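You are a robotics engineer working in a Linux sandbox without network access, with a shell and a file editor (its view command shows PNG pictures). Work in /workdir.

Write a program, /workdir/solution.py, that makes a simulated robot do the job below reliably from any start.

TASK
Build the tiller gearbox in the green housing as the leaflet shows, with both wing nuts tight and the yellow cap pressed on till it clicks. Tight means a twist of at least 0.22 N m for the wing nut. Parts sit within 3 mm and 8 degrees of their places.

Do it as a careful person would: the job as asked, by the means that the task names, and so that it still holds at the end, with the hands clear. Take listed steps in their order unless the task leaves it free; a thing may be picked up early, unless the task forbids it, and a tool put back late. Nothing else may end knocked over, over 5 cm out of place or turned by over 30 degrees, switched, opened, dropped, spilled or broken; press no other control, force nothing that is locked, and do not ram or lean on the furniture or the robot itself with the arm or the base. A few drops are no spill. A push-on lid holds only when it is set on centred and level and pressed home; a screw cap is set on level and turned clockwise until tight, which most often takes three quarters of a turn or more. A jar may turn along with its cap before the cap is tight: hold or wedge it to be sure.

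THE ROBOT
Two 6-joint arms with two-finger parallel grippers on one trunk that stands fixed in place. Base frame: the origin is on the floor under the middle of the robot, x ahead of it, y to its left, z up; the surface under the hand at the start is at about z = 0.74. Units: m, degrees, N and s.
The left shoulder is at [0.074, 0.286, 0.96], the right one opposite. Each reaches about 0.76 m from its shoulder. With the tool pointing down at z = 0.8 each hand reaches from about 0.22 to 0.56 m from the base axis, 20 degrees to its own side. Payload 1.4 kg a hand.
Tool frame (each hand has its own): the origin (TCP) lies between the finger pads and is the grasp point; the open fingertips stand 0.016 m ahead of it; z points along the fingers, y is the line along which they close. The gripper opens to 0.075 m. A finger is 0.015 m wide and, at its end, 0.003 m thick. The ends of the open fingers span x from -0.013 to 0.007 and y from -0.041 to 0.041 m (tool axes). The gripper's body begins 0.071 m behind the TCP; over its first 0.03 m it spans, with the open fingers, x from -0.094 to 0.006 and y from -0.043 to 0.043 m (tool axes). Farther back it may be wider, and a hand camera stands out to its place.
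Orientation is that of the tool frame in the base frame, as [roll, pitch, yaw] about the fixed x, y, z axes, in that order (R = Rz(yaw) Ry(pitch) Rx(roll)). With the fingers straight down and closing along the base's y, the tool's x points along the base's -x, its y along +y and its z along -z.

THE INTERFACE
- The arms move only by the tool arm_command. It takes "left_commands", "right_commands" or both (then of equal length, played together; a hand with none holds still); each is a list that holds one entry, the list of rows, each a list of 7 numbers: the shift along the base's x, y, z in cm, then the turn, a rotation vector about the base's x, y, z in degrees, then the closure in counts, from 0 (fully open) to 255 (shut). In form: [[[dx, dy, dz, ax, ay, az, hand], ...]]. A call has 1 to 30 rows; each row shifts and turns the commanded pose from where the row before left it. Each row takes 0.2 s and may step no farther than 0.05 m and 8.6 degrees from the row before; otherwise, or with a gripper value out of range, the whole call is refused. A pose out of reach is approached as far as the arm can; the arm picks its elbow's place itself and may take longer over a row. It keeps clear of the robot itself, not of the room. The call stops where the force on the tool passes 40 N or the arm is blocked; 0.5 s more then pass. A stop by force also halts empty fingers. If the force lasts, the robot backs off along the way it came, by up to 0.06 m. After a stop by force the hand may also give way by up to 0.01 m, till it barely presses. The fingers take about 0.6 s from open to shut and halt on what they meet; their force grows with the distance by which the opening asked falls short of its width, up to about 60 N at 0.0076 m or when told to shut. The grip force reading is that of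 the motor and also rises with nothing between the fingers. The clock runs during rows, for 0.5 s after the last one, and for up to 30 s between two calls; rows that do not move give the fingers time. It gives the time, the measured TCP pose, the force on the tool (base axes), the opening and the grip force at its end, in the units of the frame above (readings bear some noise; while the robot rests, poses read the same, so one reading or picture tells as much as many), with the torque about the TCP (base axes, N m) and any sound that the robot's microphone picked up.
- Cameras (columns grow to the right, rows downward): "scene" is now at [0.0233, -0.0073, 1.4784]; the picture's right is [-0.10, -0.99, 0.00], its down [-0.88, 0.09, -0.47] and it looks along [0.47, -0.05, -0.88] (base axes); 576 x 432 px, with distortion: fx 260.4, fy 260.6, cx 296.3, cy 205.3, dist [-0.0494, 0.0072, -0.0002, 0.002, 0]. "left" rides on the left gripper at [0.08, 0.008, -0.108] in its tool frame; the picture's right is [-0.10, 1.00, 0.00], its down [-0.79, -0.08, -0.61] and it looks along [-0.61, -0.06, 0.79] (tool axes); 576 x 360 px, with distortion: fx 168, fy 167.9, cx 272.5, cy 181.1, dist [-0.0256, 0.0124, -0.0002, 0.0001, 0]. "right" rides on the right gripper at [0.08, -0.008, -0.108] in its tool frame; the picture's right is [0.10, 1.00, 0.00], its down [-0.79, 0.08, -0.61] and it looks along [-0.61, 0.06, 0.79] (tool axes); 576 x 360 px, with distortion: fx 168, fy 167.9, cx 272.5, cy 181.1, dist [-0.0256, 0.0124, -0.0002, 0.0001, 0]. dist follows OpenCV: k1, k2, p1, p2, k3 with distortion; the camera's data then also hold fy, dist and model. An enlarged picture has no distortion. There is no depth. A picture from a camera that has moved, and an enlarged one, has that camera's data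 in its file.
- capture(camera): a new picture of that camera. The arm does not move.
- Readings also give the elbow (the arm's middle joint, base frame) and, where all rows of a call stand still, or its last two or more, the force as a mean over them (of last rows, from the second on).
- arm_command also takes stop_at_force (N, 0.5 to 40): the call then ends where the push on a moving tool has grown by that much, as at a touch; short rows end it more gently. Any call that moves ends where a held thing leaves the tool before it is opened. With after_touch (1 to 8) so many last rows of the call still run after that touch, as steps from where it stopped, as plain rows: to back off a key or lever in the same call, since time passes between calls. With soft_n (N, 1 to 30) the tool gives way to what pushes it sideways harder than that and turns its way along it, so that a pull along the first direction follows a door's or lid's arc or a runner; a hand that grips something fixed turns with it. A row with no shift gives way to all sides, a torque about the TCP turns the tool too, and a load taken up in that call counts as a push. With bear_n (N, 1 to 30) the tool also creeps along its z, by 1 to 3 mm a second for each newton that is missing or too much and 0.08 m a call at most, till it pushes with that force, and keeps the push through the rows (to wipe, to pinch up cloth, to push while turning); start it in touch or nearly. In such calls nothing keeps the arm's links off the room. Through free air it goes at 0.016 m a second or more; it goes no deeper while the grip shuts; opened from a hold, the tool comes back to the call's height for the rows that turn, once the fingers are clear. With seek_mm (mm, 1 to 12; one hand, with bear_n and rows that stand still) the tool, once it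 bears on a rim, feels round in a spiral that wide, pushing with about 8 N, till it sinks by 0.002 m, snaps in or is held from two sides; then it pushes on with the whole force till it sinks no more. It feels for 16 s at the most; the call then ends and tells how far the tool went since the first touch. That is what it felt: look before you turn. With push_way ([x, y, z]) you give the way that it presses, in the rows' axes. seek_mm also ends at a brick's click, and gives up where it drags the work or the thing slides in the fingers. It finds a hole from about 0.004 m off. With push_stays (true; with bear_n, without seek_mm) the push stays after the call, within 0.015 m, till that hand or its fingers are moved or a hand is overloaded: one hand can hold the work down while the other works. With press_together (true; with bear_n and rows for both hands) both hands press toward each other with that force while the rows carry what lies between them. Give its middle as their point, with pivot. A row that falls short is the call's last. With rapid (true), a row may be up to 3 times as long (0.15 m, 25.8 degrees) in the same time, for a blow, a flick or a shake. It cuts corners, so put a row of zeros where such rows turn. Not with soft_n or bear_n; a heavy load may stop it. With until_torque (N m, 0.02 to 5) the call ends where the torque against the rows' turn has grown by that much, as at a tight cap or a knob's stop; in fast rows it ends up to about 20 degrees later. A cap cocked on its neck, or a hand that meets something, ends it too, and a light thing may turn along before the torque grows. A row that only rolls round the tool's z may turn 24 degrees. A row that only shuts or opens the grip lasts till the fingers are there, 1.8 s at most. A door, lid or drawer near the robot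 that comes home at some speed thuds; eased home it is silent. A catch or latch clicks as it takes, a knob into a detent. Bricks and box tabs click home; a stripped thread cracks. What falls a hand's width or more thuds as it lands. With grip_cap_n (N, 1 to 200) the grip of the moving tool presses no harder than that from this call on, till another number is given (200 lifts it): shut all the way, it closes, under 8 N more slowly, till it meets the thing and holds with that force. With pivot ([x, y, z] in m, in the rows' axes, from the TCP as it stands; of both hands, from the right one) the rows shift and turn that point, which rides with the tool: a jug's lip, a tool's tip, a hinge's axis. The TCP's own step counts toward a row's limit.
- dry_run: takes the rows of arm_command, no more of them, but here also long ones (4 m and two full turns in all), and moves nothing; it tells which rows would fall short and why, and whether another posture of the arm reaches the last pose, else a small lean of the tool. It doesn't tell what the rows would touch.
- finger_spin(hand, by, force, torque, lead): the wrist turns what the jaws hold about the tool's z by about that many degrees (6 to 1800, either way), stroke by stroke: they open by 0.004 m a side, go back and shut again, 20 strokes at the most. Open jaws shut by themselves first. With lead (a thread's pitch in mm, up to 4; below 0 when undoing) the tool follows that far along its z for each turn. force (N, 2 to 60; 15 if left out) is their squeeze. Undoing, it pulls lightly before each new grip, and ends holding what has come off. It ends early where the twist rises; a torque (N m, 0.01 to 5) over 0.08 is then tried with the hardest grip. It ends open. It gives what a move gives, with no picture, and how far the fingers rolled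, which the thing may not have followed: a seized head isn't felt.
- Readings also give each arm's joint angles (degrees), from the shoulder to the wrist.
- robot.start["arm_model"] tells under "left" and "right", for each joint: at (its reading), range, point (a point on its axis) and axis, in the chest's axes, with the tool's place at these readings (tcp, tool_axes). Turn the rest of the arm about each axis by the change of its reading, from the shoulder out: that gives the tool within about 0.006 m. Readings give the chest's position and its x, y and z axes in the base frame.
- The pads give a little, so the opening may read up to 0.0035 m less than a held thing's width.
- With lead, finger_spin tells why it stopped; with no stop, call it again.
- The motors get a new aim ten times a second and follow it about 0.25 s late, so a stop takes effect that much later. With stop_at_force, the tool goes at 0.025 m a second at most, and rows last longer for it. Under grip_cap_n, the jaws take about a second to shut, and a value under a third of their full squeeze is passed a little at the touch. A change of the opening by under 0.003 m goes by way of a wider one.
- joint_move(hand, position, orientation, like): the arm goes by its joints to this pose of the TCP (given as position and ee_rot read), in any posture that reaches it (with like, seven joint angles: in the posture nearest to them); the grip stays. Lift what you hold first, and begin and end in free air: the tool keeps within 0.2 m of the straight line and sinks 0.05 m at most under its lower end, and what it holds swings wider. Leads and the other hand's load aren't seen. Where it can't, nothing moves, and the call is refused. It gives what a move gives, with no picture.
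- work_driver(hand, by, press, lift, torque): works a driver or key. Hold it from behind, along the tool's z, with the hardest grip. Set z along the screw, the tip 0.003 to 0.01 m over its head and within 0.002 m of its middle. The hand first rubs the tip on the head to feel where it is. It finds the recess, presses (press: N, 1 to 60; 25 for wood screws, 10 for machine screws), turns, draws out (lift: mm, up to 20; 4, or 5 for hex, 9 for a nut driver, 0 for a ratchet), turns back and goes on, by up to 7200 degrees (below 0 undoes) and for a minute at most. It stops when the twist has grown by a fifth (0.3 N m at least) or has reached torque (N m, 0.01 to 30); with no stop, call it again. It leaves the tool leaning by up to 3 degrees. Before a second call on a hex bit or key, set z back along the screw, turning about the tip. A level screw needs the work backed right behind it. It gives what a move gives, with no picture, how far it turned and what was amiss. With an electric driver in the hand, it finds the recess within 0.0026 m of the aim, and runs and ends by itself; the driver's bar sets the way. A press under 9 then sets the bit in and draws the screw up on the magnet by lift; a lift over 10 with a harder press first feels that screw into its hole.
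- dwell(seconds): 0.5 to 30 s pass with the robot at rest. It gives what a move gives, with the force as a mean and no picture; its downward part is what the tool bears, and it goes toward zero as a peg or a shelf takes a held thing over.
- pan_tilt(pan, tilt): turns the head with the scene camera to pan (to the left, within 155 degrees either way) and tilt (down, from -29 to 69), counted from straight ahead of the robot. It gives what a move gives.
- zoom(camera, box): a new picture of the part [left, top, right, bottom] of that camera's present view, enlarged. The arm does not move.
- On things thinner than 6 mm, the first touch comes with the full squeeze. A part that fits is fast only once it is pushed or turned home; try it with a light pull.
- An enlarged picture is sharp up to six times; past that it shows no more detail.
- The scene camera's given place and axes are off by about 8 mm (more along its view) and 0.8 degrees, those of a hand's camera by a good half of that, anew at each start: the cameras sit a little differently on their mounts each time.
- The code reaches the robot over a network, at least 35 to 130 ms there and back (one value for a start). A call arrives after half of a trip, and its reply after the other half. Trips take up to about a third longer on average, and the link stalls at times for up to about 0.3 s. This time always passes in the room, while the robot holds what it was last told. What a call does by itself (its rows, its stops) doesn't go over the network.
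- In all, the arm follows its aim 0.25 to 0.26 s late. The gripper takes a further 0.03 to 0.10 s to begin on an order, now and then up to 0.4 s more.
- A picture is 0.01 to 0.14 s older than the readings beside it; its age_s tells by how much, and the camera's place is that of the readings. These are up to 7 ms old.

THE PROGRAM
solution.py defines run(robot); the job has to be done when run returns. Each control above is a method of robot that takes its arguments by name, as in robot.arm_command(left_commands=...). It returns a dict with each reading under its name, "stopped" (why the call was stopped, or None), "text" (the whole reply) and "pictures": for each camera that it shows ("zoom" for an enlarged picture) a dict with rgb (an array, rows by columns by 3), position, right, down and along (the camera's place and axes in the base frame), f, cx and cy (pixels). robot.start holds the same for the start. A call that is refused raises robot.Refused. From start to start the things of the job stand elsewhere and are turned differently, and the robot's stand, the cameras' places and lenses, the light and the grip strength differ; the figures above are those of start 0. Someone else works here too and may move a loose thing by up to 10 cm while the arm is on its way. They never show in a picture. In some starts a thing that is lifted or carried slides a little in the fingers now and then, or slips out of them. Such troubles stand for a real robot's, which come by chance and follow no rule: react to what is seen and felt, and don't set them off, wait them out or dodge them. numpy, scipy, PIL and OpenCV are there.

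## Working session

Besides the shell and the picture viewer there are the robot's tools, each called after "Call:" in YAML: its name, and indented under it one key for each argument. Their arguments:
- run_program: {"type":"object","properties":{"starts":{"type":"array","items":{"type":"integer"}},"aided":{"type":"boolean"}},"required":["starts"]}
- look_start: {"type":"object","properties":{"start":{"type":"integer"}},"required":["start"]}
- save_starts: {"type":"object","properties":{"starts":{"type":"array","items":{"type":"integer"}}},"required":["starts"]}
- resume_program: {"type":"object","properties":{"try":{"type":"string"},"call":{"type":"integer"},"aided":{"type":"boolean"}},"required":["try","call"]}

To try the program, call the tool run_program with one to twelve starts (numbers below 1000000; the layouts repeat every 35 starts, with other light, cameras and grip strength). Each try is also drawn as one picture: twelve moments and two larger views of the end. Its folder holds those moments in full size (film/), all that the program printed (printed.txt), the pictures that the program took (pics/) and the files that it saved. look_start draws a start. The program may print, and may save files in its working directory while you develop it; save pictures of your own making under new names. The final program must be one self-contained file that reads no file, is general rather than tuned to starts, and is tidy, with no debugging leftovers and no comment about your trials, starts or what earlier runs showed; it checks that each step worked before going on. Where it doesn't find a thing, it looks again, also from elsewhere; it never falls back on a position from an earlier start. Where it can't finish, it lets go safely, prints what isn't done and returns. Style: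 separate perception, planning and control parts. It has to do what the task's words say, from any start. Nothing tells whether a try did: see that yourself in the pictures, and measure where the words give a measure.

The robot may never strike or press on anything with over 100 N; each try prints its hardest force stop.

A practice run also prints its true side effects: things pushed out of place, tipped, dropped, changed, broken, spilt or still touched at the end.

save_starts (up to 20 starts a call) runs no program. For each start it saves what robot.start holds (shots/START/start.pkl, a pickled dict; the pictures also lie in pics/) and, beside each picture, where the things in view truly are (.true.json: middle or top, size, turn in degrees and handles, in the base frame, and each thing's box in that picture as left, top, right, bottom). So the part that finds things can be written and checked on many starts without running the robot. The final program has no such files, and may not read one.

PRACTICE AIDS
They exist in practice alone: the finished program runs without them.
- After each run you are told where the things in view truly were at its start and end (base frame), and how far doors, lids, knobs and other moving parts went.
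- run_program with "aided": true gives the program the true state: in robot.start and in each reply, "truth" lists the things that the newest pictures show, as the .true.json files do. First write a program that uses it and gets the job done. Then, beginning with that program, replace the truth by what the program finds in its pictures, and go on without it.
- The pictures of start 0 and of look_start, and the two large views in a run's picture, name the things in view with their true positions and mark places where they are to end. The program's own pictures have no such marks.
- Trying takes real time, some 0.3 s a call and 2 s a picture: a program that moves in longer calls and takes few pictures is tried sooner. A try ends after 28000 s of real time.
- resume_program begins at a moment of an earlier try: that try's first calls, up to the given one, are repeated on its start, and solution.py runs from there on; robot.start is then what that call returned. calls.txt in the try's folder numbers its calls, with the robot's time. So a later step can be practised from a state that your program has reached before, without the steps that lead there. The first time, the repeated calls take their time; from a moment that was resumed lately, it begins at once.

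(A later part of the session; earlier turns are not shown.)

```bash
cd /workdir && cat src/e_scene.py src/f_kinematics.py
```

```text
# ======================================================================================
# Perception: what lies where
# ======================================================================================

class Thing:
    """Something on the bench. Parts have a kind; `seat` is set once a part is built in."""

    def __init__(self, shape, T, kind=None, score=1.0):
        self.shape, self.T, self.kind, self.score = shape, T, kind, score
        self.seat = None

    @property
    def middle(self):
        return apply(self.T, self.shape.middle)

    @property
    def tilt(self):
        return angle_between(self.T[:3, 2], UP)

    @property
    def weight(self):
        """How much of a picture a part explains."""
        return (self.score / self.kind.sure - 0.6) * np.sqrt(self.shape.reach)

    def overlaps(self, other):
        near = self.kind is not GASKET and np.linalg.norm(other.middle - self.middle) < 0.009
        return near or clearance(apply(other.T, other.kind.skin), [self], floor=0) < -2.5 * MM

    def box(self, margin=0.0):
        """The lowest and the highest corner of an upright box round the thing."""
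        half = np.abs(self.T[:3, :3]) @ np.r_[self.shape.extent, (self.shape.top - self.shape.bottom) / 2] + margin
        return self.middle - half, self.middle + half


def clearance(points, things, room=0.0, enough=0.012, floor=TABLE_Z):
    """How far each set of points stays from the table and from things, less the room each point needs."""
    least, reach = np.minimum(points[..., 2] - floor - room, enough), enough + np.max(room)
    x, y, z = flat = np.ascontiguousarray(np.moveaxis(points, -1, 0))
    span = flat.reshape(3, -1).min(1, initial=9), flat.reshape(3, -1).max(1, initial=-9)
    for thing in things:
        low, high = thing.box(reach)
        if (low < span[1]).all() and (high > span[0]).all():
            near = np.nonzero((z < high[2]) & (x > low[0]) & (x < high[0]) & (y > low[1]) & (y < high[1]))
            distance = thing.shape.distance(apply(inv(thing.T), points[near]), reach)
            least[near] = np.minimum(least[near], distance - np.broadcast_to(room, least.shape)[near])
    return least.min(-1)


def seeds(view, things):
    """Pixels at which something shows that is none of the known things, each with its strength."""
    scale = view.scale_at(view.on_level(view.size / 2, TABLE_Z)) * MM
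    small = view.reduced(round(scale / 1.6, 1))
    scale *= small.f / view.f
    free = np.ones(small.rgb.shape[:2], np.uint8)
    for thing in things:
        for u, v in small.edges_of(thing.shape, thing.T, thing.T)[1]:
            cv2.circle(free, (round(u), round(v)), round(2.5 * scale), 0, -1)
        for s in thing.shape.solids:
            if not s.half.any() or thing.shape in (COVER.shape, LEAFLET):
                rims = np.vstack([s.rim(s.r + 2 * MM, z, 5 * MM)[0] for z in (s.z0, s.z1)])
                cv2.fillConvexPoly(free, cv2.convexHull(small.project(apply(thing.T, rims)).astype(np.int32)), 0)
    for shape, T in view.blockers:
        if isinstance(shape, Gripper):
            for points in shape.corners:
                cv2.fillConvexPoly(free, cv2.convexHull(small.project(apply(T, points)).astype(np.int32)), 0)
    free = cv2.erode(free, np.ones((3, 3)))
    xx, xy, yy = (cv2.GaussianBlur((a * b).sum(2) * free, (0, 0), 4 * scale)
                  for a, b in ((small.gx, small.gx), (small.gx, small.gy), (small.gy, small.gy)))
    corner = np.sqrt(np.maximum(xx + yy - np.hypot(xx - yy, 2 * xy), 0) / 2)
    peaks = np.argwhere((corner == ndimage.maximum_filter(corner, round(22 * scale))) & (corner > 3.3))
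    return [(corner[v, u], (np.array([u, v]) + 0.5) * view.f / small.f - 0.5) for v, u in peaks]


def attitudes(kind, tilt):
    """The orientations to try for a part whose axis leans by tilt."""
    level = tilt in (0, 180)
    step = np.degrees((4.5 if kind.plain is kind.shape else 8) * MM / kind.shape.reach)
    headings = [0] if level else np.arange(0, 180 if kind is DOWEL and tilt == 90 else 360, step)
    spins = [0] if kind.period < 90 else np.arange(0, kind.period, step) if level else (0, 90)
    return [turn(UP, a) @ turn([0, 1, 0], tilt) @ turn(UP, spin) for a in headings for spin in spins]


def fit_part(views, kind, T, sigma, but=None, spans=(4, 3, 2)):
    """Refine a part's pose; a gear is tried at several turns of its teeth."""
    spins = np.arange(3) * kind.period / 3 if kind.plain is not kind.shape else [0]
    return max((refine(views, kind.shape, T @ pose(rotation=turn(UP, spin)), sigma, spans, but=but) for spin in spins),
               key=lambda fit: fit.score)


def find_part(view, kind, guesses, within, sigma, but=None, keep=3, normal=UP):
    """Search a picture for a part round guessed poses: first in a coarse copy, then in full detail."""
    scale = view.scale_at(guesses[0][:3, 3]) * MM
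    small = view.reduced(round(scale / (1.9 if kind.plain is kind.shape else 0.75), 1))
    fit = locate(small, kind.plain, guesses, within, sigma, keep, normal, but)
    if small is view or fit.score < 0.25:
        return fit
    return fit_part([view], kind, fit.T, sigma, but, (int(np.clip(1.5 * view.f / small.f, 4, 8)), 3, 2))


def follow_part(view, kind, T, within, sigma):
    """Find a part that is at or near a known pose, and try it nearer and farther along the line of sight."""
    fit = fit_part([view], kind, T, sigma, spans=(8, 5, 3, 2))
    if fit.score < 0.58:
        fit = max(fit, find_part(view, kind, [T], within, sigma), key=lambda f: f.score)
    sight = unit(apply(fit.T, kind.shape.middle) - view.eye)
    others = [refine([view], kind.shape, shifted(fit.T, sight * d * MM), sigma, (2, 2), fit.T) for d in (-2.5, 2.5)]
    return max([fit] + others, key=lambda f: f.score)


def small_wheel(view, T):
    """The double gear's pose, turned so that it tells how the teeth of its small wheel stand."""
    fits = [refine([view], DOUBLE_TOP, T @ spun(spin), freedom((0.5, 0.5, 0.5), (1, 1, 6)), (4, 3, 2))
            for spin in np.arange(6) * 60 / 14]
    LOG("small wheel", [round(f.score, 2) for f in fits], fits[0].count)
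    return max(fits, key=lambda f: f.score).T


class Bench:
    """All that is known to be on the bench."""

    FLAT = freedom((10, 10, 0.2), (0.1, 0.1, 3))

    def __init__(self, housing):
        self.housing = Thing(HOUSING, housing)
        self.fixed, self.parts, self.failures = [self.housing], [], []
        self.walls = [Thing(shape, housing @ pose(at)) for shape, at in
                      ((SIDE_WALL, (0.76, 0, 0)), (BACK_WALL, (0, 0.54, 0)), (STOCK, (0, 0.385, 0)))]

    @property
    def things(self):
        return self.fixed + self.parts

    @property
    def loose(self):
        return [part for part in self.parts if not part.seat]

    def assembly(self):
        """The housing with all that is built into it, in the housing's frame."""
        built = [(part.kind, inv(self.housing.T) @ part.T) for part in self.parts if part.seat]
        return Group([(HOUSING, np.eye(4))] + [(kind.shape, T) for kind, T in built if kind in (GASKET, COVER)],
                     [(kind.shape, T) for kind, T in built if kind not in (GASKET, COVER)])

    def missing(self, kind):
        return kind.count - sum(part.kind is kind for part in self.parts)

    def forget(self, part):
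        """Drop a part that was not where it was thought to be; what is seen there again is trusted less."""
        if part in self.parts:
            self.parts.remove(part)
            self.failures.append(part.middle)

    def filled(self, seat):
        return any(part.seat is seat for part in self.parts)

    def furnish(self, view, but=()):
        """Tell a view what may hide things in it."""
        view.blockers = [b for b in view.blockers if isinstance(b[0], Gripper)]
        view.blockers += [(thing.shape, thing.T) for thing in self.things if thing not in but]
        return view

    def on_bench(self, point):
        x, y = apply(inv(self.housing.T), point)[:2]
        return -0.56 < x < 0.62 and -0.3 < y < 0.28 and point[0] > (0.14 if abs(point[1]) < 0.44 else 0.21)

    def hiding_places(self, spots, thorough):
        """Where to look from close by: at some spots, behind the housing and the robot's edge, and then all over."""
        behind = list(apply(self.housing.T, [(x, 0.07, 0.01) for x in (-0.07, 0.07)]))
        rows = [(x, y, TABLE_Z) for x in ((0.2, 0.37, 0.54, 0.68) if thorough else (0.2,)) for y in np.arange(0.25, -0.6, -0.2)]
        places = []
        for point in spots[:1] + behind + spots[1:5] + list(np.array(rows)):
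            if all(np.linalg.norm(point - other) > 0.07 for other in places):
                places.append(point)
        return places

    def rested(self, kind, T, view):
        """The pose slid along the line of sight until the part rests on something; None if it cannot be there."""
        points = apply(T, kind.skin)
        inward = (points.mean(0) - points) * [1, 1, 0]
        points += inward * np.minimum(2 * MM / np.linalg.norm(inward, axis=1, keepdims=True).clip(1e-6), 0.3)
        sight = view.eye - points.mean(0)
        for height in np.arange(0, 80, 1.5) * MM:
            shift = sight / sight[2] * (TABLE_Z + height - points[:, 2].min())
            if clearance(points + shift, self.things) > -1.2 * MM and view.sees(points + shift + 3 * MM * unit(sight)).mean() > 0.25:
                return shifted(T, shift)
        return None

    def steady(self, kind, T):
        """Whether a part's middle lies over the points on which it rests."""
        points = apply(T, kind.skin)
        resting = points[clearance(points[:, None], self.things) < 1.5 * MM + 0.08 * kind.shape.reach] - apply(T, kind.shape.middle)
        sides = np.array([turn(UP, angle)[0] for angle in range(0, 360, 30)])
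        return (resting @ sides.T).max(0, initial=-1).min() > -3 * MM

    def try_seed(self, view, kind, pixel, tilt):
        """The part of one kind that best explains a spot in a picture, or None."""
        (u, v), n = pixel.astype(int), int(0.016 * view.scale_at(view.on_level(pixel, TABLE_Z)))
        if view.paint(kind.shape.yellow)[max(v - n, 0):v + n, max(u - n, 0):u + n].mean() < 0.008:
            return None
        guesses = []
        for R in attitudes(kind, tilt):
            height = -((kind.skin - kind.shape.middle) @ R[2]).min()
            guesses.append(pose(view.on_level(pixel, TABLE_Z + 4 * MM + height) - R @ kind.shape.middle, R))
        lean = 1.5 if tilt in (0, 90, 180) else 10
        sigma = freedom((8, 8, 3), (lean, lean, 10))
        fit = find_part(view, kind, guesses, kind.shape.reach + 3 * MM, sigma, keep=3 if len(guesses) == 1 else 5)
        T = self.rested(kind, fit.T, view) if fit.score > 0.25 else None
        if T is None:
            return None
        fit = refine([view], kind.shape, T, sigma / 3, (3, 2))
        shown = fit.count / len(kind.shape.edges(apply(inv(fit.T), view.eye))[0])
        failures = sum(np.linalg.norm(place - apply(T, kind.shape.middle)) < 0.015 for place in self.failures)
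        trust = min(1.0, 0.45 + shown) * (0.95 if tilt else 1) * (1 if self.steady(kind, T) else 0.75) * 0.85 ** failures
        return Thing(kind.shape, T, kind, fit.score * trust)

    def open_seeds(self, views):
        """The unexplained spots on the bench, strongest first, each in the picture that shows it best."""
        found = []
        for view in views:
            for strength, pixel in seeds(self.furnish(view), self.things):
                point = view.on_level(pixel, TABLE_Z + 0.02)
                offsets = [np.abs(v.project(point) / v.size - 0.5).max() for v in views]
                if self.on_bench(point) and np.abs(pixel / view.size - 0.5).max() < max(min(offsets) + 0.01, 0.3):
                    found.append((strength, view, pixel))
        return [seed[1:] for seed in sorted(found, key=lambda seed: -seed[0])]

    def add(self, part, share):
        """Take a missing part for real if it scores that share of a sure find and outweighs what it overlaps."""
        if part not in self.parts and part.score > share * part.kind.sure and self.missing(part.kind) > 0:
            rivals = [other for other in self.parts if other.overlaps(part)]
            if all(not other.seat and other.weight < 0.8 * part.weight for other in rivals):
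                self.parts = [other for other in self.parts if other not in rivals] + [part]
        return part in self.parts

    def detect(self, views):
        """Add the small parts that the pictures clearly show, upright ones first; returns those that they may show."""
        doubtful, views = [], [self.furnish(view).for_parts([thing for thing in self.things if thing not in self.loose]) for view in views]
        for upright in (True, False):
            for view, pixel in self.open_seeds(views):
                spot = view.on_level(pixel, TABLE_Z + 0.012)
                if any(clearance(spot[None], [part], floor=0) < 4 * MM for part in self.loose if part.kind in SMALL_KINDS):
                    continue
                found = [self.try_seed(self.furnish(view), kind, pixel, tilt) for kind in SMALL_KINDS
                         if self.missing(kind) > 0 for tilt in ((0,) if upright else kind.tilts)]
                found = sorted(filter(None, found), key=lambda part: -part.weight)
                if found and not self.add(found[0], 1):
                    doubtful += found
        return sorted(doubtful, key=lambda part: -part.weight)

    def detect_large(self, views, kind):
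        """Add the cover or the gasket: it is looked for beside the rack first, and then all over the pictures."""
        near = apply(self.housing.T, (-0.3, -0.12 if kind is GASKET else 0.12, 0.017 if kind is GASKET else 0))
        searches = [(views[0], near, 0.13)] + [(view, view.on_level(view.size / 2, near[2]), 0.33) for view in views]
        for view, point, within in searches:
            self.furnish(view)
            fit = locate(view, kind.shape, [pose(point, R) for R in attitudes(kind, 0)], within,
                         freedom((10, 10, 2), (4, 4, 5)), keep=4, normal=UP)
            flipped = refine([view], kind.shape, fit.T @ spun(180), freedom((10, 10, 2), (4, 4, 5)))
            fit = max(fit, flipped, key=lambda f: f.score)
            T = self.rested(kind, fit.T, view) if fit.score > 0.5 and fit.count > 200 else None
            if T is not None and np.linalg.norm(T[:2, 3] - self.housing.T[:2, 3]) > 0.01:
                return self.parts.append(Thing(kind.shape, T, kind, fit.score))


class Survey:
    """Finds out with the scene camera what is on the bench."""

    TILES = [(x, y, TABLE_Z + 0.01) for x in (0.25, 0.44, 0.65) for y in (0.44, 0.21, -0.02, -0.25, -0.48)]

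    def __init__(self, head):
        self.head = head
        self.bench = bench = Bench(self.find_housing())
        housing, (left, right) = bench.housing.T, self.wide_views()
        for shape, view, at in ((BOARD, right, (0.286, -0.015, 0)), (RACK, left, (-0.3, -0.12, 0))):
            fit = locate(view, shape, [housing @ pose(at) @ spun(a) for a in (-3, 0, 3)], 0.12, bench.FLAT, normal=UP)
            bench.fixed += [Thing(shape, fit.T)] if fit.score > 0.3 else []
        leaning = pose(rotation=turn([1, 0, 0], 62)) @ pose((0, 0.148, 0))
        guesses = [housing @ pose((0, 0.24, 0), turn(UP, a)) @ leaning for a in range(-12, 13, 2)]
        view = head.look(apply(housing, (0, 0.25, 0.1)), 0.42)
        fit = locate(view, LEAFLET, guesses, 0.25, freedom((10, 10, 1), (2, 2, 3)), normal=UP)
        LOG("housing", housing[:3, 3], "%.1f" % heading(housing[:3, 0]), "leaflet %.2f" % fit.score, apply(inv(housing), fit.T[:3, 3]), len(bench.fixed))
        bench.fixed += [Thing(LEAFLET, fit.T if fit.score > 0.5 else guesses[6]), Thing(ROBOT, pose(TABLE_Z * UP))]

    def find_housing(self):
        for y in (0, 0.2, -0.2):
            middle = np.array([0.43, y, TABLE_Z])
            guesses = [pose(middle, turn(UP, a - 90)) for a in (-8, -4, 0, 4, 8)]
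            fit = locate(self.head.look(middle, 0.3), HOUSING, guesses, 0.2, freedom(10, 2), normal=UP)
            fit = refine([self.head.look(fit.T[:3, 3] + 0.02 * UP, 0.15)], HOUSING, fit.T, freedom(10, 2), (10, 6, 3, 2))
            if fit.score > 0.5:
                return self.head.level(fit.T)
        raise Trouble("the housing is not in sight")

    def wide_views(self):
        return [self.head.look(apply(self.bench.housing.T, (x, 0, 0.01)), 0.36) for x in (-0.25, 0.25)]

    def look_round(self):
        """Find the loose parts anew; returns doubtful finds, and spots that nothing explains."""
        bench = self.bench
        before, bench.parts = bench.loose, [part for part in bench.parts if part.seat]
        wide = self.wide_views() if bench.missing(COVER) else []
        for kind in (GASKET, COVER):
            if bench.missing(kind):
                bench.detect_large(wide, kind)
        tiles = [self.head.look(point, 0.16) for point in self.TILES]
        doubtful = bench.detect(tiles)
        for part in before + doubtful:
            bench.add(part, 0.88)
        return doubtful, [view.on_level(pixel, TABLE_Z + 0.01) for view, pixel in bench.open_seeds(tiles)]


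# ======================================================================================
# Planning: the arm's joints
# ======================================================================================

def turns(axis, radians):
    """Rotation matrices about one axis for an array of angles."""
    K = np.cross(np.eye(3), axis)
    a = np.asarray(radians)[..., None, None]
    return np.eye(3) + np.sin(a) * K + (1 - np.cos(a)) * K @ K


def signed_angle(axis, a, b):
    """The angle in radians about an axis that brings a nearest to b."""
    return np.arctan2(np.cross(a, b) @ axis, (a * b).sum(-1) - (a @ axis) * (b @ axis))


def undone(R, v):
    return np.einsum("...ji,...j->...i", R, v)


class Kinematics:
    """One arm: a turning base, three parallel hinges, and two wrist joints whose axes cross."""

    JOINTS = [0, 1, 3, 4, 5, 6]

    def __init__(self, model, chest):
        self.at = np.radians(model["at"])[self.JOINTS]
        self.range = np.radians(model["range"])[self.JOINTS]
        self.points = np.array(model["point"])[self.JOINTS] + chest
        self.axes = np.array([unit(model["axis"][k]) for k in self.JOINTS])
        u, _, vt = np.linalg.svd(np.array(model["tool_axes"]).T)
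        self.tool = pose(np.array(model["tcp"]) + chest, u @ vt)
        self.base = self.points[0]
        self.wrist = self.points[5] + self.axes[5] * ((self.points[4] - self.points[5]) @ self.axes[5])

    def forward(self, q):
        """The tool's pose for each set of joint angles."""
        q = np.asarray(q)
        T = self.tool
        for k in range(5, -1, -1):
            step = np.zeros(q.shape[:-1] + (4, 4))
            step[..., :3, :3] = turns(self.axes[k], q[..., k] - self.at[k])
            step[..., :3, 3], step[..., 3, 3] = self.points[k] - step[..., :3, :3] @ self.points[k], 1
            T = step @ T
        return T

    def jacobian(self, q, point):
        """How a point that rides with the tool shifts and turns with each joint."""
        T = self.forward(q)
        return np.array([difference(moved @ inv(T) @ pose(point), pose(point))
                         for moved in self.forward(q + 1e-4 * np.eye(6))]).T / 1e-4

    def inverse(self, T):
        """Joint angles for each pose, with the elbow up; NaN where the arm is too short."""
        T, hinge = np.asarray(T), self.axes[1]
        R = T[..., :3, :3] @ self.tool[:3, :3].T
        wrist = T[..., :3, 3] + R @ (self.wrist - self.tool[:3, 3]) - self.base
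        first = signed_angle(self.axes[0], self.wrist - self.base, wrist)
        base_turn = turns(self.axes[0], first)
        wrist, R = undone(base_turn, wrist) + self.base, np.swapaxes(base_turn, -1, -2) @ R
        forward = np.sign(self.axes[5] @ self.tool[:3, 2]) * self.axes[5]
        pitch = signed_angle(hinge, forward, R @ forward)
        pitch_turn = turns(hinge, pitch)
        R = np.swapaxes(pitch_turn, -1, -2) @ R
        fifth = signed_angle(self.axes[4], forward, R @ forward)
        sixth = signed_angle(self.axes[5], self.axes[4], undone(turns(self.axes[4], fifth), R @ self.axes[4]))
        span = wrist - pitch_turn @ (self.wrist - self.points[3]) - self.points[1]
        upper, fore = self.points[2] - self.points[1], self.points[3] - self.points[2]
        bent = signed_angle(hinge, upper, fore)
        cosine = ((span ** 2).sum(-1) - upper @ upper - fore @ fore) / (2 * np.linalg.norm(upper) * np.linalg.norm(fore))
        elbow = np.sign(bent) * np.arccos(np.where(np.abs(cosine) <= 1, cosine, np.nan)) - bent
        shoulder = signed_angle(hinge, upper + turns(hinge, elbow) @ fore, span)
        q = np.stack([first, shoulder, elbow, pitch - shoulder - elbow, fifth, sixth], -1) + self.at
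        middle = self.range.mean(1)
        return middle + wrap(q - middle, 2 * np.pi)

    def slack(self, q):
        """How many degrees the tightest joint is from its end; 2 mm of spare reach count as a degree."""
        upper, fore = self.points[2] - self.points[1], self.points[3] - self.points[2]
        span = np.linalg.norm(upper + turns(self.axes[1], q[..., 2] - self.at[2]) @ fore, axis=-1)
        spare = (np.linalg.norm(upper) + np.linalg.norm(fore) - span) / (2 * MM)
        joints = np.degrees(np.minimum(q - self.range[:, 0], self.range[:, 1] - q).min(-1))
        return np.nan_to_num(np.minimum(joints, spare), nan=-90)
```

```bash
cd /workdir && cat src/g_planner.py src/h_arm.py
```

```text
# ======================================================================================
# Planning: grips and ways
# ======================================================================================

SPINS, PITCHES = np.arange(0, 360, 15.0), np.arange(-180, 180, 5.0)
BACK_OFF, LIFT, NUT_OPENING = 0.035, 0.03, 0.05
LONG_STROKE, SHORT_STROKE = 195, 120


@functools.lru_cache(None)
def probes(opening_mm):
    return Gripper(opening_mm * MM).probes()


def hand_room(tools, opening, things, enough=0.012):
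    """How far the hand stays from things at each pose."""
    points, room = probes(round(opening / MM))
    gripper, robot = points[:, 0] < 0.01, Thing(ROBOT_MARGIN, pose(TABLE_Z * UP))
    return np.minimum(clearance(spread(tools, points), things, room, enough),
                      clearance(spread(tools, points[gripper][::2]), [robot], room[gripper][::2], enough))


@functools.lru_cache(None)
def own_costs(kind, hold):
    """For each pitch, the cost of a hold: high at the pads' edge, infinite where the fingers strike the part."""
    grips = hold.grips((hold.spins or (90,))[:1], PITCHES)[0]
    room = kind.shape.distance(spread(grips, probes(round(hold.opening / MM - 4))[0])).min(-1)
    x, _, z = np.moveaxis(spread(np.linalg.inv(grips), hold.line) / MM, -1, 0)
    inside = np.min([FRONT_X - x, TIP_Z - z, (x - np.interp(-z, -FINGER[:, 0], FINGER[:, 1])) / 1.37], axis=0).max(-1)
    costs = hold.cost + (np.maximum(5.5 - inside, 0) / 1.2) ** 2 * (kind is not GASKET)
    return np.where((room > 0.6 * MM) & (PITCHES >= hold.pitches[0]) & (PITCHES <= hold.pitches[1]), costs, np.inf)


def on_table(kind, R, spot):
    """The pose of a part that touches the table with its middle over a spot."""
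    height = -((kind.skin - kind.shape.middle) @ R[2]).min()
    return pose(np.r_[spot[:2], TABLE_Z + height] - R @ kind.shape.middle, R)


def come_to_rest(kind, T):
    """How a part will lie after it is let go on the table."""
    tilt = min((0, *kind.tilts), key=lambda tilt: abs(tilt - angle_between(T[:3, 2], UP)))
    axis = turn(UP, heading(T[:3, 2])) @ turn([0, 1, 0], tilt) @ UP
    return on_table(kind, swing(T[:3, 2], axis) @ T[:3, :3], apply(T, kind.shape.middle))


class Transfer:
    """One way to move a part: the arm, the hold, the grip in the part's frame and the part's pose at the end.

    stroke: by how many degrees the hand can turn the part clockwise from there. seat: None if it goes to the table.
    """

    def __init__(self, part, arm, hold, grip, goal, cost, stroke):
        self.part, self.arm, self.hold, self.grip, self.goal = part, arm, hold, grip, goal
        self.cost, self.stroke, self.seat = cost, stroke, None


class Planner:
    """Chooses grips and ways that the arms can reach and that keep clear of all on the bench."""

    def __init__(self, bench, arms):
        self.bench, self.arms = bench, arms
        self.whim, self.dice, self.rated = 0.0, np.random.default_rng(0), {}

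    def others(self, part):
        return [thing for thing in self.bench.things + self.bench.walls if thing is not part]

    def rate(self, part, tools, opening, rise, drop=0.0, wanted=True):
        """The cost, for each arm, of holding a part with the tool at each pose and rising with it.

        A random share of `whim` is added, so that a step that has failed is tried in another way.
        """
        lean = np.degrees(np.arccos(np.clip(-tools[..., 2, 2], -1, 1)))
        chosen = (lean < 66) & wanted
        tools, costs = tools[chosen], np.full((len(self.arms), *lean.shape), np.inf)
        poses = np.array([tools, backed(tools, BACK_OFF), raised(tools, rise)])
        slack = np.array([arm.kinematics.slack(arm.solve(poses)).min(0) for arm in self.arms])
        rated = np.where(slack > 2.5, (np.maximum(20 - slack, 0) / 11) ** 2 + 2 * np.maximum(5 - slack, 0), np.inf)
        reached = np.isfinite(rated).any(0)
        room = hand_room(raised(poses[:, reached], drop), opening, self.others(part), 0.008).min(0) / MM
        rated[:, reached] += np.where(room > -1.5, 3 / (room.clip(0) + 1) + 5 * np.maximum(0.6 - room, 0), np.inf)
        costs[:, chosen] = rated + (lean[chosen] / 28) ** 2 + self.whim * self.dice.random(rated.shape) ** 0.3
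        return costs

    def rate_spins(self, part, hold, goal, opening, rise, drop):
        """The costs of holding a part at its goal for all spins and pitches, remembered while one move is planned."""
        key = (part, *hold.at, *hold.pad, goal.tobytes(), opening)
        if key not in self.rated:
            self.rated[key] = self.rate(part, goal @ hold.grips(SPINS, PITCHES), opening, rise, drop)
        return self.rated[key]

    def transfers(self, part, T, goals, rise=LIFT, drop=0.0, any_spin=False, stroke=0):
        """For each goal that can be reached, the cheapest way to take a part there from the pose T.

        With any_spin the part may end turned about its axis. With a stroke, the open hand must be able to turn that far.
        """
        best = {}
        for hold in HOLDS[part.kind]:
            if hold.cost and any(plan.cost < 3 + hold.cost for plan in best.values()):
                break
            # The first spin keeps the fingers level on a leaning part.
            spins = hold.spins or SPINS + (heading(T[2, :2]) if abs(T[2, 2]) < 0.99 else 0)
            grips, opening, own = hold.grips(spins, PITCHES), hold.opening, own_costs(part.kind, hold)
            picks = self.rate(part, T @ grips, opening, LIFT, wanted=np.isfinite(own)) + own
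            free = any_spin and hold.axes[2, 2] == 1
            for k, goal in enumerate(goals if np.isfinite(picks).any() else ()):
                if free:
                    places = self.rate_spins(part, hold, goal, NUT_OPENING if stroke else opening, rise, drop)
                    places = np.max([np.roll(places, n, axis=1) for n in range(stroke // 15 + 1)], axis=0)
                    totals = picks[:, :, None] + places[:, None]
                else:
                    totals = (picks + self.rate(part, goal @ grips, opening, rise, drop, np.isfinite(picks).any(0)))[:, :, None]
                arm, first, last, pitch = np.unravel_index(totals.argmin(), totals.shape)
                if totals.min() < (best[k].cost if k in best else np.inf):
                    end = goal @ spun(SPINS[last] - spins[first]) if free else goal
                    best[k] = Transfer(part, self.arms[arm], hold, grips[first, pitch], end, totals.min(), stroke)
        return sorted(best.values(), key=lambda plan: plan.cost)

    def to_seat(self, part, T, seat):
        """The best way to take a part from the pose T straight to its seat, or None."""
        goals = [self.bench.housing.T @ seat.T @ spun(spin) for spin in seat.spins or (0,)]
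        plans = [plan for stroke in ((LONG_STROKE, SHORT_STROKE) if seat.kind is NUT else (0,))
                 for plan in self.transfers(part, T, goals, seat.travel + 0.012, seat.drop, seat.spins is None, stroke)]
        for plan in plans:
            plan.seat, plan.cost = seat, plan.cost + 2 * (plan.stroke == SHORT_STROKE)
        return min(plans, key=lambda plan: plan.cost, default=None)

    def free_spots(self, part):
        """A few roomy places on the table that both arms, or one of them, reach with ease."""
        grid = apply(self.bench.housing.T, [(x, y, 0.005) for x in np.arange(-0.45, 0.46, 0.02) for y in np.arange(-0.18, 0.15, 0.02)])
        room = clearance(grid[:, None], self.others(part), enough=0.15, floor=0) - part.shape.extent.min()
        crowding = np.where((room > 0.014) & (grid[:, 0] > 0.2), 0.06 / room.clip(0.01), np.inf)
        strain = np.array([((np.linalg.norm((grid - arm.kinematics.base)[:, :2], axis=1) - 0.33) / 0.1) ** 2 for arm in self.arms])
        spots = []
        for costs in (strain.max(0), *strain, strain.max(0)):
            costs = costs + crowding + sum(9.0 * (np.linalg.norm(grid - spot, axis=1) < 0.07) for spot in spots)
            spots += [grid[costs.argmin()]] if np.isfinite(costs.min()) else []
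        return spots

    def to_table(self, part, R, any_spin):
        """Ways to put a part down on a free spot, with the attitude R turned to any heading."""
        kind, level = part.kind, abs(R[2, 2]) > 0.99
        headings = [0] if level and any_spin else np.arange(0, 360, 30)
        goals = [on_table(kind, turn(UP, angle) @ R, spot) for spot in self.free_spots(part) for angle in headings]
        goals = [T for T in goals if clearance(apply(T, kind.skin), self.others(part), floor=0) > 0.008]
        return self.transfers(part, part.T, goals, any_spin=any_spin)

    def steps_aside(self, part):
        """Ways to put a part down so that it is easier to take: upright, else on its side, else as it lies."""
        kind = part.kind
        if part.tilt < 30:
            yield self.to_table(part, np.eye(3), kind.period < 90)
        if 8 < part.tilt < 130:
            yield self.to_table(part, np.eye(3), True)
        if part.tilt > 130:
            yield self.to_table(part, turn([0, 1, 0], 100), True)
        if part.tilt > 30:
            yield self.to_table(part, come_to_rest(kind, part.T)[:3, :3], False)

    def by_way_of_table(self, part, seat):
        """The best first step for a part that has to be put down on its way, with the cost of the whole way."""
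        best = None
        for rank, steps in enumerate(self.steps_aside(part)):
            for step in steps[:30]:
                if best and step.cost + 4 > best.cost:
                    break
                then = self.to_seat(part, come_to_rest(part.kind, step.goal), seat)
                step.cost += 2 + then.cost if then else 50 + 20 * rank
                best = step if not best or step.cost < best.cost else best
                if then and then.cost < 4:
                    return best
        return best

    def next_move(self, seat):
        """What to move next so that a seat gets filled: its part, or else something that is in that part's way."""
        parts, self.rated = [part for part in self.bench.loose if part.kind is seat.kind], {}
        plans = list(filter(None, (self.to_seat(part, part.T, seat) for part in parts)))
        if all(plan.cost > 9 for plan in plans) and seat.kind is not GASKET:
            plans += filter(None, (self.by_way_of_table(part, seat) for part in parts))
        for part in parts if not plans else ():
            for other in self.bench.loose:
                if other.kind not in (seat.kind, GASKET) and clearance(part.middle[None], [other], enough=0.06, floor=0) < 0.06:
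                    plans += next(filter(None, self.steps_aside(other)), [])[:1]
        if not plans:
            raise Trouble("no hand can take the " + seat.kind.name + " to its place")
        return min(plans, key=lambda plan: plan.cost)

    def resting_place(self, arm, part, held, source):
        """Where a part can be put down as it sits in the hand: where it came from, or on a free spot."""
        kind, angles = part.kind, np.arange(0, 360, 30)
        tilt = 0 if kind.plain is kind.shape else kind.tilts[0]
        goals = [on_table(kind, turn(UP, a) @ turn([0, 1, 0], tilt) @ turn(UP, spin), spot)
                 for spot in self.free_spots(part) for a in angles for spin in (angles if tilt else [0])]
        goals = [T for T in goals if clearance(apply(T, kind.skin), self.others(part), floor=0) > 0.008]
        if kind in (GASKET, COVER) or not goals:
            return source
        costs = self.rate(part, np.array(goals) @ inv(held), arm.opening + 8 * MM, LIFT, 2 * MM)[self.arms.index(arm)]
        return goals[costs.argmin()] if np.isfinite(costs.min()) else source

    def viewpoints(self, point, distance):
        """Tool poses from which a hand's camera looks down on a point past the fingers, and their costs for each arm."""
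        sight, mount = turn([0, 1, 0], -16) @ UP, self.arms[0].mount[:3, 3]
        rotations = [tool_rotation(yaw, pitch) for yaw in np.arange(0, 360, 30) for pitch in (-15, 0, 15, 30)]
        tools = np.array([pose(point - R @ (distance * sight + mount), R) for R in rotations])
        return tools, self.rate(None, tools, 0.075, 0) + [(angle_between(R @ sight, -UP) / 15) ** 2 for R in rotations]

    def lookout(self, point):
        """An arm, and a pose from which it overlooks the table round a point; None if there is none."""
        tools, costs = self.viewpoints(point, 0.29)
        arm, k = np.unravel_index(costs.argmin(), costs.shape)
        return (self.arms[arm], tools[k]) if np.isfinite(costs.min()) else None

    def vantage(self, arm, point):
        """A pose from which an arm sees a point close by, and from another side than now."""
        tools, costs = self.viewpoints(point, 0.2)
        turned = np.array([angle_between(T[:3, 0], arm.T[:3, 0]) for T in tools])
        return tools[(costs[self.arms.index(arm)] + 20 * (turned < 45) + 2 * self.dice.random(len(tools))).argmin()]

    def opening(self, part, tool, hold):
        """The widest useful opening with which the fingers get round a hold."""
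        narrow = hand_room(tool, hold.opening, self.others(part), 0.003)
        for opening in np.arange(hold.width + 18 * MM, hold.opening, -4 * MM):
            if hand_room(tool, opening, self.others(part), 0.003) > narrow - 0.3 * MM:
                return opening
        return hold.opening

    def lifted(self, arm, T, z):
        """Joint angles for the pose T brought up to a height, and drawn toward the shoulder if need be."""
        T = raised(T, max(z - T[2, 3], 0))
        inward = unit((arm.kinematics.base - T[:3, 3]) * [1, 1, 0])
        options = arm.solve(np.array([shifted(T, inward * d) for d in np.arange(0, 0.15, 0.01)]))
        return options[np.argmax(np.minimum(arm.kinematics.slack(options), 5))]

    def route(self, arm, goal, opening, part=None, held=None):
        """Poses that lead the tool to a goal: up, across by the joints, and down. `held` is the part's pose in the hand."""
        start = arm.T
        things = self.others(part)
        best = None
        for z in min(start[2, 3], goal[2, 3]) + np.arange(0, 0.26, 0.02):
            ends = np.array([self.lifted(arm, T, z) for T in (start, goal)])
            if np.isnan(ends).any():
                continue
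            rows = 1 + int(max(np.degrees(np.abs(ends[1] - ends[0])).max() / 6, gap(*arm.true_pose(ends))[0] / 0.03))
            across = arm.true_pose(np.linspace(*ends, 3 * rows + 1))
            room = hand_room(across, opening, things, 0.016).min()
            if held is not None:
                room = min(room, clearance(spread(across @ held, part.kind.skin), things, enough=0.016).min())
            if best is None or room > best[0] + MM:
                best = room, across
            if room > 0.015:
                break
        if best is None or best[0] < 0.002:
            raise Trouble("there is no clear way")
        return [*best[1][::3], goal]


# ======================================================================================
# Control: cameras and arms
# ======================================================================================

class Camera:
    """Takes enlarged pictures of places in the room."""

    def __init__(self, robot, name, picture):
        self.robot, self.name = robot, name
        self.f, self.centre = picture["f"], np.array([picture["cx"], picture["cy"]])
        self.size, self.wood = np.array(picture["rgb"].shape[1::-1], float), wood_tint(picture)

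    def zoom(self, camera_pose, point, half_width):
        """A picture round a point, at least half_width wide to each side of it."""
        p = apply(inv(camera_pose), point)
        half = np.clip(self.f * half_width / max(p[2], 0.03), self.size[0] / 13, self.size[0] / 3) * self.size / self.size[0]
        slope = p[:2] / max(p[2], 0.03)
        middle = np.clip(slope * (1 - 0.03 * min(slope @ slope, 2)) * self.f + self.centre, half, self.size - half)
        box = np.r_[middle - half, middle + half].tolist()
        return dict(self.robot.zoom(camera=self.name, box=box)["pictures"]["zoom"], wood=self.wood)


class Head:
    """The scene camera, held in one direction."""

    def __init__(self, robot):
        robot.pan_tilt(pan=0, tilt=62)
        picture = robot.capture(camera="scene")["pictures"]["scene"]
        self.camera, self.pose = Camera(robot, "scene", picture), stated_pose(picture)

    def look(self, point, half_width):
        return View(self.camera.zoom(self.pose, point, half_width), self.pose)

    def level(self, T):
        """Correct the camera's pose so that a thing seen at T stands level on the table; returns its pose then."""
        seen = inv(self.pose) @ T
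        self.pose = turned_about(self.pose, self.pose[:3, 3], swing(T[:3, 2], UP))
        along = self.pose[:3, 2]
        self.pose = shifted(self.pose, along * (TABLE_Z - (self.pose @ seen)[2, 3]) / along[2])
        return self.pose @ seen


class Arm:
    """One arm. Poses given to it are true ones: it learns from pictures how far its joints are from their readings."""

    ROW_SHIFT, ROW_TURN = 0.04, 8.0
    # How large its errors may be: lasting offsets of the joints, the base frame's place, and the joints' play.
    DOUBT = np.r_[np.radians([1, 1, 1.5, 2, 2, 2]), freedom((9, 9, 3), (0.25, 0.25, 0.8)),
                  np.radians([0.15, 0.15, 0.2, 0.35, 0.35, 0.5])]
    STICKING, FADING = np.radians([0.3, 0.6, -1.1, 0.5, 0.4, 0.4]), (1.4, -1.25, 1.1, -0.9, 0.6, -0.3, 0)

    def __init__(self, robot, side):
        start = robot.start
        self.robot, self.side = robot, side
        self.kinematics = Kinematics(start["arm_model"][side], start["chest position"])
        self.camera = Camera(robot, side, start["pictures"][side])
        self.errors, self.doubt = np.zeros(18), np.diag(self.DOUBT ** 2)
        self.closure, self.sag, self.heard = 0, np.zeros(6), ""
        self.note(start)
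        self.aim, self.last_seen = self.read, self.joints
        self.stated_mount = inv(self.read) @ stated_pose(start["pictures"][side])
        self.mount = self.stated_mount
        outward = np.sign(self.kinematics.base[1])
        self.home = pose((0.218, outward * 0.423, 1.03), tool_rotation(outward * 38, 15))

    def note(self, reply):
        rotation = Rotation.from_euler("xyz", reply[self.side + "_ee_rot"], degrees=True).as_matrix()
        self.read = pose(reply[self.side + "_position"], rotation)
        self.joints = np.radians(reply[self.side + "_joint angles"])[Kinematics.JOINTS]
        self.opening = reply[self.side + "_gripper_width"]
        self.force = np.array(reply[self.side + "_ft_force"])
        self.torque = np.array(reply[self.side + "_ft_torque"])
        self.heard += str(reply.get("heard") or "")
        if reply.get("heard") or reply.get("stopped"): LOG("HEARD", reply.get("heard"), str(reply.get("stopped"))[:90])

    @property
    def offsets(self):
        return self.errors[:6] + self.errors[12:]

    @property
    def frame(self):
        """Where the robot's base frame lies in the frame of the survey."""
        return stepped(np.eye(4), self.errors[6:12])

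    def true_pose(self, q):
        return self.frame @ self.kinematics.forward(q + self.offsets)

    @property
    def T(self):
        """Where the tool truly is."""
        return self.true_pose(self.joints) @ inv(self.kinematics.forward(self.joints)) @ self.read

    def solve(self, T):
        """The joint readings at which the tool truly has each pose."""
        return self.kinematics.inverse(inv(self.frame) @ T) - self.offsets

    def aim_for(self, T, shake=0.0):
        """The commanded pose that brings the tool to a true pose; shake adds a share of the joints' sticking."""
        q = self.solve(T) + self.sag + shake * self.STICKING
        if np.isnan(q).any():
            raise Trouble("a pose is out of reach")
        return self.kinematics.forward(q)

    def miss(self, T, point):
        """How far a point of the tool is from where the pose T puts it."""
        return apply(T, point) - apply(self.T, point)

    # ---------------------------------------------------------------- pictures

    def look(self, point, half_width):
        picture = self.camera.zoom(self.T @ self.mount, point, half_width)
        self.read = stated_pose(picture) @ inv(self.stated_mount)
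        view = View(picture, self.T @ self.mount)
        view.blockers = [(Gripper(self.opening), self.T)]
        return view

    def calibrate(self):
        """Find how the camera sits on the hand, from the open fingers."""
        self.note(self.robot.dwell(seconds=0.5))
        picture = self.camera.zoom(self.mount, np.zeros(3), 0.07)
        self.mount = self.stated_mount = inv(self.read) @ stated_pose(picture)
        view, fingers = View(picture, self.mount), Gripper(self.opening)
        fit = locate(view, fingers, [shifted(np.eye(4), self.mount[:3, 2] * d * MM) for d in (-6, 0, 6)], 0.012,
                     freedom(5, 0.4), keep=4)
        if fit.score > 0.45:
            self.mount = inv(fit.T) @ self.stated_mount
        return fit.score > 0.45

    def reconcile(self, expected, seen, middle, doubt):
        """Share the gap between a thing's expected pose and the one that the arm makes it out to have.

        `doubt` is the gap's covariance, about the thing's middle, for a faultless arm. Returns the motion
        that corrects all that was just seen.
        """
        moved = np.degrees(np.abs(self.joints - self.last_seen).max())
        if moved > 0.05:
            kept = np.r_[np.ones(12), np.full(6, 0.7 * np.exp(-moved / 25))]
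            self.errors, self.last_seen = self.errors * kept, self.joints
            self.doubt = self.doubt * np.outer(kept, kept) + np.diag((1.001 - kept ** 2) * self.DOUBT ** 2)
        before, point = self.T, apply(seen, middle)
        by_joints = self.kinematics.jacobian(self.joints + self.offsets, apply(inv(self.frame), point))
        by_frame = np.eye(6)
        by_frame[:3, 3:] = np.cross(np.eye(3), point).T
        J = np.c_[by_joints, by_frame, by_joints]
        gain = self.doubt @ J.T @ np.linalg.inv(J @ self.doubt @ J.T + doubt)
        self.errors = self.errors + gain @ difference(expected @ pose(middle), seen @ pose(middle))
        self.doubt = self.doubt - gain @ J @ self.doubt
        return self.T @ inv(before)

    # ---------------------------------------------------------------- motion

    def rows_to(self, target, last, pace):
        """Commanded poses, a row apart, on a straight line."""
        shift, angle = gap(target, last)
        n = max(1, int(np.ceil(max(shift / self.ROW_SHIFT, angle / self.ROW_TURN) / pace)))
        return [blend(last, target, (k + 1) / n) for k in range(n)]

    def send(self, steps, **options):
        """Play rows through commanded poses; a number among them is a row that sets the fingers to that opening."""
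        rows, last = [], self.aim
        for step in steps:
            if np.ndim(step) == 0:
                self.closure, step = closure_for(step), last
            for aim in self.rows_to(step, last, 3 if options.get("rapid") else 1.05):
                change, last = difference(aim, last), aim
                rows.append((aim, [*np.r_[change[:3] * 100, np.degrees(change[3:])].round(5).tolist(), self.closure]))
        for first in range(0, len(rows), 30):
            aims, batch = zip(*rows[first:first + 30])
            try:
                reply = self.robot.arm_command(**{self.side + "_commands": [list(batch)]}, **options)
            except self.robot.Refused as refusal:
                raise Trouble(f"a move was refused: {refusal}")
            self.note(reply)
            short = "out of reach" in reply["text"]
            self.aim = self.read if reply["stopped"] or short else aims[-1]
            if short:
                raise Trouble("the arm fell short of a pose")
            if reply["stopped"]:
                break
        return reply

    def rows_through(self, path, pace=1.0, start=None):
        """Commanded poses, a row apart, on straight lines through true poses."""
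        aims = [self.aim if start is None else start]
        for target in path:
            aims += self.rows_to(self.aim_for(target), aims[-1], pace)
        return aims[1:]

    def follow(self, steps, **options):
        """Play rows that nothing should stop."""
        reply = self.send(steps, **options)
        if reply["stopped"]:
            raise Trouble("the arm was stopped: " + str(reply["stopped"]))

    def move(self, path, pace=1.0):
        """Go through true poses in free air."""
        self.follow(self.rows_through(path, pace))

    def swing_home(self):
        """Go from the pose at the start, high over the table, to where the arm hides nothing."""
        ends = self.joints, self.solve(self.home)
        self.move(self.true_pose(np.linspace(*ends, 2 + int(np.degrees(np.abs(ends[1] - ends[0])).max() / 6))[1:]))

    def learn(self, T, share):
        """Take a share of what is missing to the pose T for the joints' sag."""
        self.sag += share * np.nan_to_num(self.solve(T) - self.solve(self.T)).clip(-0.04, 0.04)

    def place(self, path, pace=0.25):
        """Move, and end with a fading shake that frees the joints from their friction."""
        self.follow(self.rows_through(path, pace) + [self.aim_for(path[-1], shake) for shake in self.FADING])

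    def settle(self, path, points, within):
        """Move in free air, and correct the aim until some points of the tool are in place."""
        for share in (0.7, 0.5, 0.35, 0.3):
            self.place(path)
            path = path[-1:]
            self.learn(path[0], share)
            LOG("settle", (self.miss(path[0], points) / MM).round(1).ravel())
            if np.linalg.norm(self.miss(path[0], points) * [1, 1, 0.4], axis=-1).max() < within:
                break

    def lower(self, T, point, until=0.0, most_lag=4 * MM):
        """Go straight down to `until` above the pose T, or till something bears the tool; returns the height left."""
        left = level = -self.miss(T, point)[2]
        while left - level < most_lag and left > until:
            self.follow([self.aim_for(raised(T, level - 7 * MM * min(k / 4, 1)), shake)
                         for k, shake in enumerate((1.0, -1.0, 1.0, -0.8, 0.4, 0), 1)])
            level, left = level - 7 * MM, -self.miss(T, point)[2]
            LOG("lower", "left %.1f level %.1f" % (left / MM, level / MM), (self.miss(T, point)[:2] / MM).round(1), self.force)
        return left


def closure_for(opening):
    return int(np.clip(round(255 * (1 - opening / (FULL_OPENING * MM))), 0, 255))
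```

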